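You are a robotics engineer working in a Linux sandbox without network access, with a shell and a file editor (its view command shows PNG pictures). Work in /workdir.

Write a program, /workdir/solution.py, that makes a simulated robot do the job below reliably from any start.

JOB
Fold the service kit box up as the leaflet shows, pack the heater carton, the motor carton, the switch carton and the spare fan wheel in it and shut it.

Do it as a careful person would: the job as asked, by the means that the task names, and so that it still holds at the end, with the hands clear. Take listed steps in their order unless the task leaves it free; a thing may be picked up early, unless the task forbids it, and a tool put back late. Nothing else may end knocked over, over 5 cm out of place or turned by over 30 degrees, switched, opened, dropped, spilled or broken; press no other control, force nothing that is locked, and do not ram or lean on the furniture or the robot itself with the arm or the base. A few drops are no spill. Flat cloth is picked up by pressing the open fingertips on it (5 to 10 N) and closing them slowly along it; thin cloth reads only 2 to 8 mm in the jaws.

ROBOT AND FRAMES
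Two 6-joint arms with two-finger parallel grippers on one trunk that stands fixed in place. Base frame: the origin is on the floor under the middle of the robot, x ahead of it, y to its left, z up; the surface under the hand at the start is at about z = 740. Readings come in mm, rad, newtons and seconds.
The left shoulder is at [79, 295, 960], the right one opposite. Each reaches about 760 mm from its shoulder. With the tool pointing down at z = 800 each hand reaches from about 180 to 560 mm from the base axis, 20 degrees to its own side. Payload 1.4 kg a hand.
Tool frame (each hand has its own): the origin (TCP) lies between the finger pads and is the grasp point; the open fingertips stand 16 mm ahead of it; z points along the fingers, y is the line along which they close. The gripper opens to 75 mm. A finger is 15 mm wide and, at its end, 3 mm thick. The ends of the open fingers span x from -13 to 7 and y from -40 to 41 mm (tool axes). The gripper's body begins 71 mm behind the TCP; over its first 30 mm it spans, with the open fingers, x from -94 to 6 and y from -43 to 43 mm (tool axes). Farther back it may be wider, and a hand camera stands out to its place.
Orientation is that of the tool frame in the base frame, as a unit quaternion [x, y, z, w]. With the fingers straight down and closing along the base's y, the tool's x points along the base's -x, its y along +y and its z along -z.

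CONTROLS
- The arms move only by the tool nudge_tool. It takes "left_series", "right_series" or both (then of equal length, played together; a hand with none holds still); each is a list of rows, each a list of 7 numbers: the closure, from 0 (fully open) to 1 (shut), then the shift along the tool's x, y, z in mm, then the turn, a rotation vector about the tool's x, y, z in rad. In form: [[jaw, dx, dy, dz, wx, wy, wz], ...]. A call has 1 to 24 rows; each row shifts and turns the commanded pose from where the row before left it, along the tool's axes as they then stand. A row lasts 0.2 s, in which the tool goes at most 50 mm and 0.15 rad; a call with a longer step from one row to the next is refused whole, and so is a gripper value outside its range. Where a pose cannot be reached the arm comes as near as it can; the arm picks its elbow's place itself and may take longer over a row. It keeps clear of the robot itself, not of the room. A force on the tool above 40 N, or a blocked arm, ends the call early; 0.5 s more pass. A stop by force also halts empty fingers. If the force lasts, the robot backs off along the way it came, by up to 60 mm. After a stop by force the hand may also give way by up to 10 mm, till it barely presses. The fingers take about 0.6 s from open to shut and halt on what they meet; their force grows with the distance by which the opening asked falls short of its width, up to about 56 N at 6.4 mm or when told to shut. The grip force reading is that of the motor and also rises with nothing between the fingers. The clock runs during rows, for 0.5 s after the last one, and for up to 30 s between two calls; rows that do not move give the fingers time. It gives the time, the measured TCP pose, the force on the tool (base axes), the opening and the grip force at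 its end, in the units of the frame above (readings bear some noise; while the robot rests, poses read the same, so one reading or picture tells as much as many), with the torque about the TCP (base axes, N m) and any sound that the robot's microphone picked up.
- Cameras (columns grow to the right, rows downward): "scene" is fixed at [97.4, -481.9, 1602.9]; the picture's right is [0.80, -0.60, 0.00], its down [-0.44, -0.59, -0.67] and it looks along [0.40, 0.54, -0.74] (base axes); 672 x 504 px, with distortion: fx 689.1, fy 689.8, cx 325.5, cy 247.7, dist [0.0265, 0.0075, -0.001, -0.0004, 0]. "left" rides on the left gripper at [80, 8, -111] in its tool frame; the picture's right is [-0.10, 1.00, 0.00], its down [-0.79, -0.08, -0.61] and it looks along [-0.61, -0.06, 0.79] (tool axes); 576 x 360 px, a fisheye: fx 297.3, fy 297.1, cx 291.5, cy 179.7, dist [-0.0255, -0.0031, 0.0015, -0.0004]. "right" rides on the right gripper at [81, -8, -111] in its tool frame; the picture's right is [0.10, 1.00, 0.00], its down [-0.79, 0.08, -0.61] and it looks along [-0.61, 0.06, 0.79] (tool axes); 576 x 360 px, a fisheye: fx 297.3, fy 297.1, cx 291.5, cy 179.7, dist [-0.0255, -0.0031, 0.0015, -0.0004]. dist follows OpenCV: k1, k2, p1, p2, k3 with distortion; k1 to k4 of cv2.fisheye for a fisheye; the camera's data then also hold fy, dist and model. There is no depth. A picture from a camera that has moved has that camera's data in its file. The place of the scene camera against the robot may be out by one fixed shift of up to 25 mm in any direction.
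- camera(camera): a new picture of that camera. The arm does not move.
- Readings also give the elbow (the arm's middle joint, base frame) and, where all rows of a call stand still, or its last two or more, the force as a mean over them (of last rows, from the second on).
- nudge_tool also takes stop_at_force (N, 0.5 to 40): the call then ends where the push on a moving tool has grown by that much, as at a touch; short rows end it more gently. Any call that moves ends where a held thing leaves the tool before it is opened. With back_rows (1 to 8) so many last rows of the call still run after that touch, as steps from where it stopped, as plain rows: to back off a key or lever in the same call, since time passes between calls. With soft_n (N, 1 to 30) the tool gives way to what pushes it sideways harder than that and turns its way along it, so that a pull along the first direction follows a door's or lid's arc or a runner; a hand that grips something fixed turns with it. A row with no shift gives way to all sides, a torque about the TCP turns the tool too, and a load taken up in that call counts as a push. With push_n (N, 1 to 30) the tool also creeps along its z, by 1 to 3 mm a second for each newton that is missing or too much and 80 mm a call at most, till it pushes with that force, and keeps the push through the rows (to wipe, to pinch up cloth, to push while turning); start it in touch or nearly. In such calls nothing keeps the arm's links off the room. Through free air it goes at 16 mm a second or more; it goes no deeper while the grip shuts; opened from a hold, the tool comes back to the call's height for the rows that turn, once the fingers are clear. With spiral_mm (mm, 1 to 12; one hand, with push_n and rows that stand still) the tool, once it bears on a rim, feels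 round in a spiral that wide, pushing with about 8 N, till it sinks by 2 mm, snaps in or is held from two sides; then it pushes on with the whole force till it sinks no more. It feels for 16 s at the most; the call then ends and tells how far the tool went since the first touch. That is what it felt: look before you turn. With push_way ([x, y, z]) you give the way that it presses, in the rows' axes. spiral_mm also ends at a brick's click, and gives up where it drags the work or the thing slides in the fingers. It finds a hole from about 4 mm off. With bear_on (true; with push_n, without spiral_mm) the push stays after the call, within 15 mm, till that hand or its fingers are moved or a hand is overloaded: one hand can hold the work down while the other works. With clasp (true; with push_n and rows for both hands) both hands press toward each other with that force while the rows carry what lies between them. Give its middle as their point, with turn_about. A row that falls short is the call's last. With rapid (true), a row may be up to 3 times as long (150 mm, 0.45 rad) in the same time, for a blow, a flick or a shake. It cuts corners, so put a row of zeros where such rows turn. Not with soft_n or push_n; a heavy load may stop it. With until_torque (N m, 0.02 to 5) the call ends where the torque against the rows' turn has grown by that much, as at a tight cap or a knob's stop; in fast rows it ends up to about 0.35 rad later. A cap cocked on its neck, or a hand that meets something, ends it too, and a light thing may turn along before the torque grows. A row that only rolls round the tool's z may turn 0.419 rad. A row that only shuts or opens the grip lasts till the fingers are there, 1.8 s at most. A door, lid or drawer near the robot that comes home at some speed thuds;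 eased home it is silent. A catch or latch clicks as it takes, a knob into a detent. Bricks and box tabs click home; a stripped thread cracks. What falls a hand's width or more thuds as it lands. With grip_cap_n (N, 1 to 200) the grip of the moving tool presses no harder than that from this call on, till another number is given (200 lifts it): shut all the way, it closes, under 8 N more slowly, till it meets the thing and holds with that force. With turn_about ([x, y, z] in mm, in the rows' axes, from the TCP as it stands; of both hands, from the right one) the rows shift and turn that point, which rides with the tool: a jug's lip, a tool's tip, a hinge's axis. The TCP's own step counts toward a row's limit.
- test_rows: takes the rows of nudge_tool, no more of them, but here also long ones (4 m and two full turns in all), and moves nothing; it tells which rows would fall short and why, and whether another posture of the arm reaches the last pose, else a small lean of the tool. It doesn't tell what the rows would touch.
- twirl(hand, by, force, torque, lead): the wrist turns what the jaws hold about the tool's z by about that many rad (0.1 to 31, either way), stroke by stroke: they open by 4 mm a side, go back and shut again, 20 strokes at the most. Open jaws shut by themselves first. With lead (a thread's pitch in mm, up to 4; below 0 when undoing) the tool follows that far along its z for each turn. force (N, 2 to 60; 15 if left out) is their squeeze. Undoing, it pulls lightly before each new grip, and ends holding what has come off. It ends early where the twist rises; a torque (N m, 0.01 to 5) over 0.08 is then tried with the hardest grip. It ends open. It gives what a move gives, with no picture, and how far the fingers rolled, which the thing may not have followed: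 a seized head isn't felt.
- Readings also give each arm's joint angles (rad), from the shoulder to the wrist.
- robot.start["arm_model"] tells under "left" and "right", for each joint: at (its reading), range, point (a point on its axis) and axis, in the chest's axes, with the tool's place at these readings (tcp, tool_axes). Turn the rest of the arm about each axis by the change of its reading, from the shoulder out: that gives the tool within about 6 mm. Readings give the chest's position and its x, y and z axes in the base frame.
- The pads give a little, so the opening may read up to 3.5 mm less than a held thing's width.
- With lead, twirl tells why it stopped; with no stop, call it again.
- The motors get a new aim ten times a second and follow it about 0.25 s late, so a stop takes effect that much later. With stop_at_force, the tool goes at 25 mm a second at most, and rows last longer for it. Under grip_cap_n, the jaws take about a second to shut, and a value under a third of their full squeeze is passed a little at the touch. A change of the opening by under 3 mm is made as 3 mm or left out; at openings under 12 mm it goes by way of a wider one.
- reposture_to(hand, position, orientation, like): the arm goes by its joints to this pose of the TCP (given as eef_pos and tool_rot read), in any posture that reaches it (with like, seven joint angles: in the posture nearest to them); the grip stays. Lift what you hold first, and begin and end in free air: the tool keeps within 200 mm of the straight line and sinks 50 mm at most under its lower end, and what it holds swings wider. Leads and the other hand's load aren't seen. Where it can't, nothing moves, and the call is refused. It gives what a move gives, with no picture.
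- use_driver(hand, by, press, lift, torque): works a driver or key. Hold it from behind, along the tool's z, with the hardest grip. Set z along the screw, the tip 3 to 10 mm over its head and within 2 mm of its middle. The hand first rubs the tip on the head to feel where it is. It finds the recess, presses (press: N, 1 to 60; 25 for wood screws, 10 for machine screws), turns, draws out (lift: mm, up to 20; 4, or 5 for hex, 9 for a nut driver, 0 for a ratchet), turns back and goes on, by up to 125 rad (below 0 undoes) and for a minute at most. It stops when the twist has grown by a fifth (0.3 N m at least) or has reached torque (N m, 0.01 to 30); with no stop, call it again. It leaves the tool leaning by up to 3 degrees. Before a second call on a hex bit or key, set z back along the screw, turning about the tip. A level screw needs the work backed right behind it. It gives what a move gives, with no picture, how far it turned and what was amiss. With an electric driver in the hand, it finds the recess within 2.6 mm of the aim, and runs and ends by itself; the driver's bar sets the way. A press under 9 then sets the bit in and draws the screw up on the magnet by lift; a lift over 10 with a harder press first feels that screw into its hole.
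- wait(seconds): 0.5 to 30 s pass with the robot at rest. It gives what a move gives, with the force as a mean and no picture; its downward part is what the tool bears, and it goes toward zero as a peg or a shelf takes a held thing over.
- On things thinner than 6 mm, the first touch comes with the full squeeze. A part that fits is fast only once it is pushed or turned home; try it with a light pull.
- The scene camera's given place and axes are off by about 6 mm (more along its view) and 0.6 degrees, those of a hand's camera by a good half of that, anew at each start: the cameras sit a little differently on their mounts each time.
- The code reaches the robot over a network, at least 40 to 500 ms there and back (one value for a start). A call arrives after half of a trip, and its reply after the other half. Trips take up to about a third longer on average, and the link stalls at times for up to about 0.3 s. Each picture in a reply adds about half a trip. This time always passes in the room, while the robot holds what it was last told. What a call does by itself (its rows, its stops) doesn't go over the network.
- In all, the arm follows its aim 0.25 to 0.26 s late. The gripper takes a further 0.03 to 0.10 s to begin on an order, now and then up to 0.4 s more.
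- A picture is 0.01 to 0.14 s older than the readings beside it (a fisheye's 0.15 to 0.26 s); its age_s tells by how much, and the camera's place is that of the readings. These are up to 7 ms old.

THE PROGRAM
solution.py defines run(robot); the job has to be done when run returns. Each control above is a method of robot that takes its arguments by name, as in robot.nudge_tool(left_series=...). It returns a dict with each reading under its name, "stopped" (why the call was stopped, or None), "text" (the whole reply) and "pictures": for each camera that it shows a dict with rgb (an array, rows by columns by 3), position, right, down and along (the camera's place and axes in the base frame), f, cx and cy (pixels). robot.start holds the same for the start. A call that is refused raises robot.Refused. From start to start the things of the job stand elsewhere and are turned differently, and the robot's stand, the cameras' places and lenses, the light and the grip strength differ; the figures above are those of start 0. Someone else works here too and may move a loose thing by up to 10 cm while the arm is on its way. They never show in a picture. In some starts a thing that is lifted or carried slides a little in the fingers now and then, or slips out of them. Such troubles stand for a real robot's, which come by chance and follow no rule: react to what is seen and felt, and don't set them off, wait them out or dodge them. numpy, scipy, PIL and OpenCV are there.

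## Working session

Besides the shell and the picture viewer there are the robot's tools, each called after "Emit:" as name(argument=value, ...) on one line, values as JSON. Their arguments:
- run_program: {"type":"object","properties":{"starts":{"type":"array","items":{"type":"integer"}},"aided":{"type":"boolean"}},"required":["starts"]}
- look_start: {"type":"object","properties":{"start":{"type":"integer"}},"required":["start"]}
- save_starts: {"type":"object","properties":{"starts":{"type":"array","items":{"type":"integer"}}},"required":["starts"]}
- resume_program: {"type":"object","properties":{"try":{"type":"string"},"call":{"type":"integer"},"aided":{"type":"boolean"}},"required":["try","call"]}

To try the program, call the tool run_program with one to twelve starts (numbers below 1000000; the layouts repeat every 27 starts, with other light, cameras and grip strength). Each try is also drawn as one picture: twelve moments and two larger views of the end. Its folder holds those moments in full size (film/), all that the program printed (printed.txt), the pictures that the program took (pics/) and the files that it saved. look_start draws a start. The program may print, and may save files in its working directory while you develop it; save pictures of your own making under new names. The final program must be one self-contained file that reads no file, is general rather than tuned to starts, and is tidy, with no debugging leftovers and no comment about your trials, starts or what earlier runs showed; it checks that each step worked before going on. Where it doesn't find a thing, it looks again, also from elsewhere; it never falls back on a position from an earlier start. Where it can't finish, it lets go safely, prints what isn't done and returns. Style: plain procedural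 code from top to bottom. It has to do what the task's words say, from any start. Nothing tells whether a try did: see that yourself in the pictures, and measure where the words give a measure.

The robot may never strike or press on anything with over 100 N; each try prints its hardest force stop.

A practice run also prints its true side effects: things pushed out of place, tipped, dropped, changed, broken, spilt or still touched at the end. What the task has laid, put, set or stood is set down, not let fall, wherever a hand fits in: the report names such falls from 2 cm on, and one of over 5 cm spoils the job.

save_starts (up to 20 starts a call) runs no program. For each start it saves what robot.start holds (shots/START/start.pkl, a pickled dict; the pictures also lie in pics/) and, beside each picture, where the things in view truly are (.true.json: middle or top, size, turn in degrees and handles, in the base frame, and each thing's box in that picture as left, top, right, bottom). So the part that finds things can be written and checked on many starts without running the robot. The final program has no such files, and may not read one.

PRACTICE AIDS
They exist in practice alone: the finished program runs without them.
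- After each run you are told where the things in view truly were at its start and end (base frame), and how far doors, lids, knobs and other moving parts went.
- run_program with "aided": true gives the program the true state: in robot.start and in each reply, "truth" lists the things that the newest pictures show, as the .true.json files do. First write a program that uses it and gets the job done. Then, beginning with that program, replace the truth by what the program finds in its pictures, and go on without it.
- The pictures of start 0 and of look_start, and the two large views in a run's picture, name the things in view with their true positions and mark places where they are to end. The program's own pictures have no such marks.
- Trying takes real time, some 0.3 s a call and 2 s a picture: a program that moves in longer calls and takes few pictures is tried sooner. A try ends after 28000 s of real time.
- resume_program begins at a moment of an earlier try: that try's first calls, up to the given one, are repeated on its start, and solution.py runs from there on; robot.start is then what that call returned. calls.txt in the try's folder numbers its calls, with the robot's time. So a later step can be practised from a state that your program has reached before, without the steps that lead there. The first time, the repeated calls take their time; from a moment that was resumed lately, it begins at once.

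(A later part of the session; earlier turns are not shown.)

```bash
cd /workdir && cat dev/kin.py dev/cam.py dev/box.py dev/vis0.py dev/lib.py
```

```text
import numpy as np
from scipy.spatial.transform import Rotation as Ro
SIDE={'left':1,'right':-1}
LO=np.array([-2.58,-1.536,0.035,-1.536,-1.536,-2.059]); HI=np.array([2.58,2.059,3.054,1.536,1.536,2.059])
def unit(v):
    v=np.asarray(v,float); return v/np.linalg.norm(v)
def ik(hand,p,R):
    """joint angles (left-arm signs), reach reserve, and joint places"""
    base=np.array([60.,300.*SIDE[hand],960.])
    w=p-166.2*R[:,2]-44.4*R[:,0]-base
    yaw=np.arctan2(w[1],w[0]); e=np.array([np.cos(yaw),np.sin(yaw),0]); a=np.array([-e[1],e[0],0]); up=np.array([0,0,1.])
    z=R[:,2]; j5=np.arcsin(np.clip(z@a,-1,1)); s=np.arctan2(z@e,z[2])%(2*np.pi)
    d=np.sin(s)*e+np.cos(s)*up
    x0=np.cross(a,d)
    j6=np.arctan2(R[:,0]@np.cross(z,x0),R[:,0]@x0)
    k=w-74*d-20*e; r,h=k@e,k[2]; L=np.hypot(r,h)
    c=np.clip((L*L-264**2-252.3**2)/(2*264*252.3),-1,1); b=np.arccos(c)
    j2=np.arctan2(r,h)-np.arctan2(252.3*np.sin(b),264+252.3*c); j3=b+0.2402
    q=np.array([-yaw,j2,j3,s-j2-j3,j5,-j6])
    sh=base+20*e
    return q,516.3-L,[sh,sh+264*(np.sin(j2)*e+np.cos(j2)*up),base+w-74*d,base+w]
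def margin(hand,p,R):
    q,res,_=ik(hand,p,R)
    return min(np.min(q-LO),np.min(HI-q),res/100)
def frame(z,x):
    z=unit(z); x=np.asarray(x,float); x=unit(x-z*(x@z)); return np.array([x,np.cross(z,x),z]).T
def rot(axis,deg): return Ro.from_rotvec(unit(axis)*np.radians(deg)).as_matrix()
def fk(hand,q):
    """tool pose, and the axes and points of the joints"""
    base=np.array([60.,300.*SIDE[hand],960.]); up=np.array([0,0,1.])
    e=np.array([np.cos(q[0]),-np.sin(q[0]),0]); a=np.array([-e[1],e[0],0])
    dr=lambda t:np.sin(t)*e+np.cos(t)*up
    p2=base+20*e; p3=p2+264*dr(q[1]); p4=p3+252.3*dr(q[1]+q[2]-0.2402); d=dr(q[1]+q[2]+q[3]); w=p4+74*d
    x0=np.cross(a,d); z=d*np.cos(q[4])+a*np.sin(q[4]); x=x0*np.cos(q[5])-np.cross(z,x0)*np.sin(q[5])
    R=np.array([x,np.cross(z,x),z]).T
    return w+166.2*z+44.4*x,R,np.array([-up,a,a,a,-x0,-z]),np.array([base,p2,p3,p4,w,w])
def jac(hand,q,p):
    _,_,ax,pt=fk(hand,q); return np.vstack([np.cross(ax,(p-pt)/1000).T,ax.T])
import numpy as np, cv2, json, pickle
def load(path):
    c=json.load(open(path[:-4]+'.json')); c['rgb']=cv2.imread(path)[:,:,::-1].copy()
    for k in ('position','right','down','along','dist'): c[k]=np.array(c[k],float)
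    return c
def cam_R(c):
    R=np.array([c['right'],c['down'],c['along']],float).T
    u,_,v=np.linalg.svd(R); return u@v
def lens(c,q):
    d=c['dist']
    if c['model']=='fisheye':
        r=np.hypot(q[...,0],q[...,1])+1e-9; t=np.arctan2(r,q[...,2]); t2=t*t
        s=t*(1+t2*(d[0]+t2*(d[1]+t2*(d[2]+t2*d[3]))))/r
        x,y=q[...,0]*s,q[...,1]*s
    else:
        z=np.maximum(q[...,2],1e-3); a,b=q[...,0]/z,q[...,1]/z; r2=a*a+b*b
        k=1+r2*(d[0]+r2*(d[1]+r2*d[4]))
        x=a*k+2*d[2]*a*b+d[3]*(r2+2*a*a); y=b*k+d[2]*(r2+2*b*b)+2*d[3]*a*b
    return np.stack([c['cx']+c['f']*x,c['cy']+c['fy']*y],-1)
def project(c,P): return lens(c,(np.asarray(P,float)-c['position'])@cam_R(c))
def rays_cam(c,uv):
    uv=np.asarray(uv,float).reshape(-1,1,2); K=np.array([[c['f'],0,c['cx']],[0,c['fy'],c['cy']],[0,0,1]])
    if c['model']=='fisheye':
        x=(uv[:,0,0]-c['cx'])/c['f']; y=(uv[:,0,1]-c['cy'])/c['fy']; td=np.hypot(x,y)+1e-9; t=td.copy(); d=c['dist']
        for _ in range(8):
            t2=t*t; t=td/(1+t2*(d[0]+t2*(d[1]+t2*(d[2]+t2*d[3]))))
        return np.stack([x/td*np.sin(t),y/td*np.sin(t),np.cos(t)],-1)
    n=cv2.undistortPoints(uv,K,c['dist'])[:,0]; q=np.c_[n,np.ones(len(n))]; return q/np.linalg.norm(q,axis=1)[:,None]
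def on_plane(c,uv,z):
    d=rays_cam(c,uv)@cam_R(c).T; return c['position']+d*((z-c['position'][2])/d[:,2])[:,None]
def rectify(c,o,yaw,xr,yr,s=3,z=743):
    X,Y=np.meshgrid(np.arange(xr[0],xr[1],1/s),np.arange(yr[1],yr[0],-1/s))
    a=np.radians(yaw); P=np.stack([o[0]+np.cos(a)*X-np.sin(a)*Y,o[1]+np.sin(a)*X+np.cos(a)*Y,X*0+z],-1)
    uv=project(c,P).astype(np.float32)
    return cv2.remap(c['rgb'],uv[...,0],uv[...,1],cv2.INTER_CUBIC)
def save(p,im): cv2.imwrite(p,np.ascontiguousarray(im[:,:,::-1]))
import numpy as np, cv2
from scipy.spatial.transform import Rotation as Ro
TH=3.0
def mirror(half): return half+[(-x,y) for x,y in half[::-1]]
# name: (parent, hinge point, hinge axis, outline in the flat blank)
PANELS={'floor':(None,None,None,mirror([(86.5,-69),(86.5,69)])),
 'front':('floor',(0,-69),(-1,0),mirror([(86.5,-118),(86.5,-69)])),
 'top':('front',(0,-118),(-1,0),mirror([(82.5,-125),(82.5,-118)])),
 'inner':('top',(0,-125),(-1,0),mirror([(30,-170),(31.5,-173),(62.5,-173),(64,-170),(80,-170),(82,-125)])),
 'back':('floor',(0,69),(1,0),mirror([(85.5,69),(85.5,118)])),
 'lid':('back',(0,118),(1,0),mirror([(82,118),(82,246)])),
 'flap':('lid',(0,246),(1,0),mirror([(77,246),(65.5,286)]))}
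for s,n in ((1,'R'),(-1,'L')):
    m=lambda pts:[(s*x,y) for x,y in pts][::s]
    PANELS['side'+n]=('floor',(s*86.5,0),(0,-s),m([(86.5,-65.5),(135,-65.5),(135,65.5),(86.5,65.5)]))
    PANELS['fear'+n]=('side'+n,(0,-65.5),(-1,0),m([(88.5,-124),(123,-124),(133.5,-103),(133.5,-65.5),(88.5,-65.5)]))
    PANELS['bear'+n]=('side'+n,(0,65.5),(1,0),m([(88.5,65.5),(133.5,65.5),(133.5,101),(123,121),(88.5,121)]))
    PANELS['wing'+n]=('lid',(s*82,0),(0,-s),m([(82,124),(91,127),(101,135),(112,150),(122,169),(122,224),(82,239)]))
SLOTS=[[(s*x,y) for x,y in [(29,-62.5),(29,-58),(65,-58),(65,-62.5)]][::s] for s in (1,-1)]
from scipy.ndimage import map_coordinates, gaussian_filter
MOUNT={'left':(np.array([[-0.0974,0.9952,0.0003],[-0.787,-0.0769,-0.6121],[-0.6092,-0.0598,0.7907]]).T,np.array([80.3,7.9,-110.6])),
 'right':(np.array([[0.0975,0.9952,0.0004],[-0.7867,0.0773,-0.6125],[-0.6096,0.0595,0.7905]]).T,np.array([80.5,-7.8,-111.6]))}
def finger_model():
    Z=np.array([15.,14,12,10,8,6,4,2,0,-3,-6,-10,-14,-18,-22,-26,-30,-35,-40,-45])
    T=np.array([2.4,2.6,3.0,3.3,3.7,4.0,4.4,4.7,5.1,5.6,6.2,6.9,8.4,10.1,11.8,13.4,15.1,17.2,19.3,21.3])
    T=(37.5+T)*(1+2.8/(148+(Z-16)*.79))-37.5
    ZF=np.array([10.,6,2,-2,-6,-10,-15,-20,-25,-30,-35,-40]); XF=np.array([-13.6,-16.9,-20.2,-22.7,-25.2,-27.7,-30.7,-34.0,-37.0,-40.1,-44.6,-48.1])+2.5
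    P=[];Tn=[];N=[]
    for sg in (1,-1):
        for i,z in enumerate(Z): P.append([5,sg*(37.5+T[i]),z]); Tn.append([0,sg*np.gradient(T,Z)[i],1]); N.append([0,sg,0])
        for i,z in enumerate(ZF): P.append([XF[i],sg*37.5,z]); Tn.append([np.gradient(XF,ZF)[i],0,1]); N.append([-1,0,0])
        for k in (1.4,1.7,2.): P.append([5,sg*(37.5+k),16]); Tn.append([0,1,0]); N.append([0,0,1])
    return np.array(P),np.array(Tn),np.array(N)
def calibrate(h,c):
    R0,p0=MOUNT[h]; R0=Ro.from_matrix(R0).as_matrix()
    P,Tn,N=finger_model(); im=c['rgb'].astype(np.float32); g=gaussian_filter(np.log(im.max(2)+10),0.6); lin=gaussian_filter(im.max(2),.5)
    f=lambda x,X:lens(c,(X-p0-x[3:])@(Ro.from_rotvec(x[:3]).as_matrix()@R0))
    def normals(x):
        u=f(x,P); t=f(x,P+Tn*.1)-u; n=np.c_[t[:,1],-t[:,0]]; n/=np.linalg.norm(n,axis=1)[:,None]; n*=np.sign(((f(x,P+N*.1)-u)*n).sum(1))[:,None]; return u,n
    best=-1e9; n=normals(np.zeros(6))[1]
    for a in np.arange(-12,12.1,1.5):
      for b in np.arange(-12,12.1,1.5):
        for d in (-6,0,6):
            y=np.r_[0,0,0,R0@[a,b,d]]; u=lens(c,(P-p0-y[3:])@R0); S=lambda q:map_coordinates(g,q.T[::-1],order=1)
            sc=np.clip(S(u+2.5*n)-S(u-2*n),-.5,.5).sum()
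            if sc>best: best,x=sc,y
    for rg in (6,3,2):
        u,n=normals(x); s=np.arange(-rg,rg+.01,.1); smp=lambda d:map_coordinates(lin,[(u[:,1,None]+n[:,1,None]*(s+d)),(u[:,0,None]+n[:,0,None]*(s+d))],order=1)
        sc=smp(.75)-smp(-.75); k=sc.argmax(1); good=(sc.max(1)>12)&(k>0)&(k<len(s)-1); tg=u+n*s[k][:,None]
        for it in range(4):
            r=((f(x,P)-tg)*n).sum(1); J=np.array([(((f(x+e,P)-tg)*n).sum(1)-r)/e.sum() for e in np.diag([1e-4]*3+[1e-2]*3)]).T
            w=good/(1+(r/(rg/4))**2)/.4**2; L=np.diag([1/.005**2]*3+[1/3.**2]*3)
            x=x-np.linalg.solve(J.T@(J*w[:,None])+L,J.T@(w*r)+L@x)
    return Ro.from_rotvec(x[:3]).as_matrix()@R0,p0+x[3:],(good&(abs(r)<1)).mean()
def outline(step=4,skip=()):
    P=[];N=[]
    polys=[np.array(v[3],np.float32) for v in PANELS.values()]
    for name,poly in list(zip(PANELS,polys))+[('slot',np.array(s,np.float32)) for s in SLOTS]:
        if name in skip: continue
        for a,b in zip(poly,np.roll(poly,-1,0)):
            L=np.linalg.norm(b-a)
            if L<8: continue
            n=np.array([b[1]-a[1],a[0]-b[0]])/L
            for t in (np.arange(int(L/step))+0.5)/int(L/step):
                p=a+(b-a)*t
                if name!='slot' and any(cv2.pointPolygonTest(q,tuple(map(float,p+n*d)),False)>=0 for q in polys for d in (1,4)): continue
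                P.append([*p,3]);N.append([*n,0])
    return np.array(P,float),np.array(N,float)
def flatfit(c,Rc,pc,PN,ranges=(25,12,6,3,3)):
    P0,N=PN
    im=c['rgb'].astype(np.float32); g=gaussian_filter(im[...,0],0.6); ok=gaussian_filter(im[...,0]-im[...,2]*1.15,1)
    for rg in ranges:
        P=P0.copy(); P[((pc-P)*N).sum(1)>0,2]=1.5
        f=lambda R,p,X:lens(c,(X-p)@R)
        u=f(Rc,pc,P); t=f(Rc,pc,P+np.cross(N,[0,0,1]))-u; n=np.c_[t[:,1],-t[:,0]]; n/=np.linalg.norm(n,axis=1)[:,None]; n*=np.sign(((f(Rc,pc,P+N)-u)*n).sum(1))[:,None]
        s=np.arange(-rg,rg+.01,.25); smp=lambda I,d:map_coordinates(I,[(u[:,1,None]+n[:,1,None]*(s+d)),(u[:,0,None]+n[:,0,None]*(s+d))],order=1,cval=0)
        sc=(smp(g,-.75)-smp(g,.75))*(smp(ok,-2.5)>20)*(smp(g,2.5)>0)
        k=sc.argmax(1); d=s[k]; good=(sc.max(1)>20)&(k>0)&(k<len(s)-1)&(smp(im[...,1]-im[...,0],4)[np.arange(len(k)),k]>10)
        tg=u+n*d[:,None]
        for it in range(5):
            r=((f(Rc,pc,P)-tg)*n).sum(1); J=[]
            for j in range(6):
                e=np.zeros(6); e[j]=1e-3 if j<3 else 1e-1
                J.append((((f(Ro.from_rotvec(e[:3]).as_matrix()@Rc,pc+e[3:],P)-tg)*n).sum(1)-r)/e[j])
            J=np.array(J).T; w=good/(1+(r/(rg/4))**2)
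            x=-np.linalg.solve(J.T@(J*w[:,None])+np.diag([100]*3+[.01]*3),J.T@(w*r)); Rc=Ro.from_rotvec(x[:3]).as_matrix()@Rc; pc=pc+x[3:]
    return Rc,pc,good,r
KP=np.array([80,80,80,10,10,10.])
import json, os
from scipy.optimize import least_squares
class S: pass
HANDS=('left','right'); UP=np.array([0,0,1.]); EX=np.array([1.,0,0]); EY=np.array([0,1.,0]); TABLE=740.
def log(*a): print(*a,file=S.log); S.log.flush()
def keep(r):
    if r.get('truth') is not None: S.truth={t['name'].replace('service kit box ',''):t for t in r['truth']}
def read(h): return np.array(S.r[h+'_eef_pos'],float),Ro.from_quat(S.r[h+'_tool_rot']).as_matrix()
def true_of(h,q,cal):
    p,R=fk(h,q+cal[:6])[:2]; return p+cal[6:],R
def now(h): return true_of(h,ik(h,*read(h))[0],S.cal[h])
def joints(h,p,R): return ik(h,p-S.cal[h][6:],R)[0]-S.cal[h][:6]
def opening(h): return S.r[h+'_opening']
def short(n): return ''.join(w[0] for w in n.split())+(n[-2] if n.endswith('wall') else '')
def status(tag):
    b=S.truth.get('service kit box',{})
    ang=' '.join(f"{short(n)}={t['now']:.0f}" for n,t in S.truth.items() if 'now' in t and abs(t['now'])>0.6 and abs(t['now']-S.shown.get(n,0))>.6)
    S.shown.update({n:t['now'] for n,t in S.truth.items() if 'now' in t and abs(t['now']-S.shown.get(n,0))>.6})
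    o,B=S.box
    hs=' '.join(f"{h[0]}:{np.round(B.T@(now(h)[0]+16*now(h)[1][:,2]-o)).astype(int).tolist()} e{np.round(B.T@(now(h)[0]-S.want[h][0])).astype(int).tolist()} F{np.round(B.T@S.r[h+'_force']).astype(int).tolist()} o{opening(h):.0f} g{S.r[h+'_finger_force']:.0f}" for h in S.show).replace(', ',',')
    bx=f"{' '.join(str(int(x)) for x in b.get('centre',[]))} y{b.get('yaw',0):.0f} t{b.get('tilt')}"
    ex=[l for l in S.r['text'].split('\n') if not l.startswith(('time_s','left_','right_','chest','left joints allow','right joints allow','stopped in row','stops so far'))]
    log(f"#{S.n} {tag} {hs} | {bx if bx!=S.bx else ''} {ang}"+(f" STOP {S.r['stopped'][:160]}" if S.r['stopped'] else '')+''.join('\n      >> '+l for l in ex)); S.bx=bx
def call(name,**kw):
    r=getattr(S.robot,name)(**kw); S.n+=1; keep(r)
    if name not in('camera','test_rows'): S.r=r
    return r
def way(p,R,w=None,F=None,at=None): return (np.array(p,float),R,w,F,at)
def inbox(p,R,w=None,F=None,at=None):
    o,B=S.box; return way(o+B@p,B@R,w,None if F is None else B@F,None if at is None else o+B@at)
def command(h,t):
    p,R,w,F,at=t; q=joints(h,p,R)
    if F is not None:
        at=p+16*R[:,2] if at is None else at
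        q=q+jac(h,q+S.cal[h][:6],at-S.cal[h][6:]).T@np.r_[F[:3],F[3:] if len(F)>3 else (0,0,0)]/KP
    return fk(h,q)[:2]
def move(tag='',step=25,turn=0.12,again=2,**kw):
    ways={h:kw.pop(h) for h in HANDS if h in kw}
    ways={h:([w] if isinstance(w,tuple) else w) for h,w in ways.items()}
    m=max(len(w) for w in ways.values()); rows={h:[] for h in ways}; poses={h:[] for h in ways}
    cur={h:(*S.cmd[h],S.jaw[h]) for h in ways}
    for i in range(m):
        seg={}; n=1
        for h,w in ways.items():
            t=w[min(i,len(w)-1)]; p,R,j=cur[h]; S.want[h]=t
            t=(*command(h,t),j if t[2] is None else float(np.clip(1-t[2]/75,0,1)))
            v=Ro.from_matrix(R.T@t[1]).as_rotvec(); seg[h]=(t,v)
            n=max(n,int(np.ceil(np.linalg.norm(t[0]-p)/step-1e-6)),int(np.ceil(np.linalg.norm(v)/turn-1e-6)))
        for h,(t,v) in seg.items():
            p,R,j=cur[h]; Rk=R
            for k in range(1,n+1):
                rows[h].append([float(x) for x in (np.clip(j+(t[2]-j)*k/n,0,1),*(Rk.T@(t[0]-p)/n),*(v/n))]); Rk=R@Ro.from_rotvec(v*k/n).as_matrix()
                poses[h].append((p+(t[0]-p)*k/n,Rk))
            cur[h]=t
    for h in ways:
        mg=min(margin(h,*q) for q in poses[h])
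        if mg<0.02: log('   MARGIN',tag,h,round(mg,2),np.round(ik(h,*min(poses[h],key=lambda q:margin(h,*q)))[0],2))
    N=len(next(iter(rows.values())))
    for a in range(0,N,24):
        r=call('nudge_tool',**{h+'_series':rows[h][a:a+24] for h in ways},**kw)
        for h in ways:
            e=min(a+24,N)-1; S.cmd[h]=poses[h][e]; S.jaw[h]=rows[h][e][0]
        if r['stopped'] or 'out of reach' in r['text']:
            status(tag)
            if not r['stopped']:
                for h in ways: S.cmd[h]=read(h); S.want[h]=way(*now(h)); S.dirty.add(h)
                return
            if not again: dump(); raise RuntimeError('stopped')
            for h in HANDS: S.cmd[h]=read(h)
            S.dirty=set(HANDS)
            return move(tag+'+',step,turn,again-1,**{h:[S.want[h]]*2 for h in HANDS},**kw)
    status(tag)
def resync(h):
    if h in S.dirty:
        S.dirty.discard(h); p,R=S.cmd[h]; call('reposture_to',hand=h,position=p.tolist(),orientation=Ro.from_matrix(R).as_quat().tolist()); status('resync')
def swing(tag,step=40,**ways):
    out={}
    for h in ways: resync(h)
    for h,t in ways.items():
        q0=joints(h,*S.want[h][:2]); q1=joints(h,*t[:2]); out[h]=[way(*true_of(h,q0+(q1-q0)*k/6,S.cal[h]),t[2]) for k in range(1,7)]
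    move(tag,step=step,turn=.145,**out)
def wait(s=0.5,tag='wait'): call('wait',seconds=s); status(tag)
def pic(c): return call('camera',camera=c)['pictures'][c]
KEEP=('cal','mount','cmd','jaw','want','box','ang','n','shown','F','K','items','dirty','tipped')
def dump(name=None):
    pickle.dump({k:getattr(S,k,None) for k in KEEP},open(f'state_{name or S.n}.pkl','wb')); log('   DUMP',name,S.n)
def begin(robot,state=None):
    S.robot=robot; S.r=robot.start; S.log=open('log.txt','w'); S.n=0; S.truth={}; S.show=HANDS; S.shown={}; S.dirty=set(); S.tipped=False; S.bx=''; keep(S.r)
    if state:
        for k,v in pickle.loads(state).items(): setattr(S,k,v)
        S.dirty=S.dirty or set()
        return
    S.cal={h:np.zeros(9) for h in HANDS}; S.cmd={h:read(h) for h in HANDS}; S.jaw={h:0. for h in HANDS}; S.want={h:way(*read(h)) for h in HANDS}; S.mount={}; S.ang={}
    for h in HANDS:
        R,p,q=calibrate(h,robot.start['pictures'][h]); S.mount[h]=(R,p); log(h,np.round(p-MOUNT[h][1],1),round(q,2))
    b=S.truth['service kit box']; S.box=(np.array([*b['centre'][:2],TABLE]),rot(UP,b['yaw']))
def look(h,skip=(),ranges=(25,12,6,3,3)):
    c=pic(h); o,B=S.box; Rm,pm=S.mount[h]; p,R=now(h)
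    Rc,pc,good,r=flatfit(c,B.T@R@Rm,B.T@(p+R@pm-o),outline(skip=skip),ranges)
    Rb=Rc@Rm.T; pb=pc-Rb@pm; B=R@Rb.T; S.box=(p-B@pb,B); w=opening(h)/2
    log('   look',h[0],good.sum(),round(np.median(abs(r[good])),2),'tips',*[np.round(pb+Rb@[0,s*w,16],1).tolist() for s in (1,-1)],'box',np.round(S.box[0],1),np.round(np.degrees(B[:2,2]),1),round(np.degrees(np.arctan2(B[1,0],B[0,0])),1))
    return pb,Rb
def home(h,w=75): return way([300,330*SIDE[h],930],frame(-UP,-EX),w)
def pointing(h,p,lean,side=0,roll=0):
    rad=unit([p[0]-60,p[1]-300*SIDE[h],0]); return frame(-UP+rad*np.tan(np.radians(lean))+np.cross(UP,rad)*np.tan(np.radians(side)),rot(UP,roll)@-rad)
def calibrate_arms():
    seen=[]; o0,B0=S.box
    swing('home',left=home('left'),right=home('right'))
    for h in HANDS:
        S.show=(h,); mid=o0+B0@[0,55,0]
        for lean,side,roll,z in ((10,0,0,150),(30,25,-60,100),(5,-25,60,100),(35,-10,20,70)):
            p=mid+[0,50*SIDE[h],z]; R=pointing(h,p,lean,side*SIDE[h],roll*SIDE[h])
            while margin(h,p,R)<.15: p=p-unit([p[0]-60,p[1]-300*SIDE[h],0])*10
            swing('cal',**{h:way(p,R)}); seen.append((h,ik(h,*read(h))[0],*look(h)))
        swing('home',**{h:home(h)})
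    def res(x):
        o=o0+[x[0],x[1],0]; B=Ro.from_rotvec(UP*x[2]).as_matrix()@B0; r=[x[3:]/np.tile([.02,.02,.02,.05,.05,.05,12,12,5],2)]
        for h,q,pb,Rb in seen:
            p,R=true_of(h,q,x[3:].reshape(2,9)[HANDS.index(h)]); r+=[(o+B@pb-p)/1.,Ro.from_matrix(B@Rb@R.T).as_rotvec()/.005]
        for h,cal in zip(HANDS,x[3:].reshape(2,9)):
            p,R=home(h)[:2]; r.append((true_of(h,ik(h,p,R)[0],cal)[0]-p)/5)
        return np.concatenate(r)
    s=least_squares(res,np.zeros(21),x_scale='jac'); x=s.x
    S.cal=dict(zip(HANDS,x[3:].reshape(2,9))); S.box=(o0+[x[0],x[1],0],Ro.from_rotvec(UP*x[2]).as_matrix()@B0)
    for h in HANDS: S.want[h]=way(*true_of(h,ik(h,*S.cmd[h])[0],S.cal[h])); log(h,np.round(np.degrees(S.cal[h][:6]),1),np.round(S.cal[h][6:],1))
    log('cal rms',round(np.sqrt(np.mean(s.fun[18:]**2)),2),np.round(x[:3],2))
def tip(p,R,w=None,F=None): return way(np.asarray(p,float)-16*R[:,2],R,w,F)
def tip_now(h): p,R=now(h); return p+16*R[:,2]
def drag(o1,yaw1):
    o,B=S.box; yaw0=np.degrees(np.arctan2(B[1,0],B[0,0])); d=(yaw1-yaw0+180)%360-180
    spots={S.F:np.array([0,-45,3.]),S.K:np.array([0,165,3.])}; S.show=HANDS
    def spot(h,t,z=0):
        p=o+(o1-o)*t+rot(UP,yaw0+d*t+1e-9)@spots[h]; p[2]=TABLE+3+z; return p
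    at=lambda h,p,P=0,shift=0:tip(p+shift,pointing(h,p,25),0,-UP*P)
    swing('over',**{h:at(h,spot(h,0,70)) for h in HANDS}); move('down',**{h:at(h,spot(h,0,14)) for h in HANDS})
    move('press',step=4,**{h:[at(h,spot(h,0,0)),at(h,spot(h,0,0),5)] for h in HANDS})
    for h in HANDS: spots[h]=rot(UP,-yaw0+1e-9)@(tip_now(h)-o)
    n=int(max(np.linalg.norm(o1-o),abs(d)*2)/20)+1
    move('drag',step=8,**{h:[at(h,spot(h,k/n),5) for k in range(1,n+1)] for h in HANDS}); shift={h:np.zeros(3) for h in HANDS}
    for i in range(4):
        e={h:(spot(h,1)-tip_now(h))*[1,1,0] for h in HANDS}
        if max(map(np.linalg.norm,e.values()))<4: break
        for h in HANDS: shift[h]+=e[h]
        move('more',step=6,**{h:at(h,spot(h,1),5,shift[h]) for h in HANDS})
    move('lift',step=8,**{h:[at(h,tip_now(h),5),at(h,tip_now(h)),at(h,tip_now(h)+UP*15)] for h in HANDS})
    move('up',**{h:at(h,tip_now(h)+UP*70) for h in HANDS})
    S.box=(o1,rot(UP,yaw1))
def hinge(name):
    _,pt,ax,poly=PANELS[name]; ax=np.array([*ax,0.]); out=np.cross(UP,ax)
    return np.array([*pt,1.5]),ax,out,max(np.array([[*q,0] for q in poly])@out)-np.array([*pt,0])@out-3*(name=="inner")

def passable(*jobs):
    """jobs: (hand, ways), done one after the other"""
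    rows={h:[] for h in HANDS}; cur=dict(S.cmd)
    for h,ways in jobs:
        q0=joints(h,*S.want[h][:2]); q1=joints(h,*ways[0][:2])
        for p,R in [command(h,way(*true_of(h,q0+(q1-q0)*k,S.cal[h]))) for k in (.33,.66)]+[command(h,t) for t in ways]:
            rows[h].append([.5,*map(float,cur[h][1].T@(p-cur[h][0])),*map(float,Ro.from_matrix(cur[h][1].T@R).as_rotvec())]); rows[other(h)].append([.5]+[0.]*6); cur[h]=(p,R)
    text=call('test_rows',**{h+'_series':rows[h] for h in HANDS})['text']
    if 'fall short' in text: log('     no:',text[:150])
    return 'fall short' not in text
def choose(options):
    return next((o for o in options[:12] if passable(o[1:3])),options[0])
```

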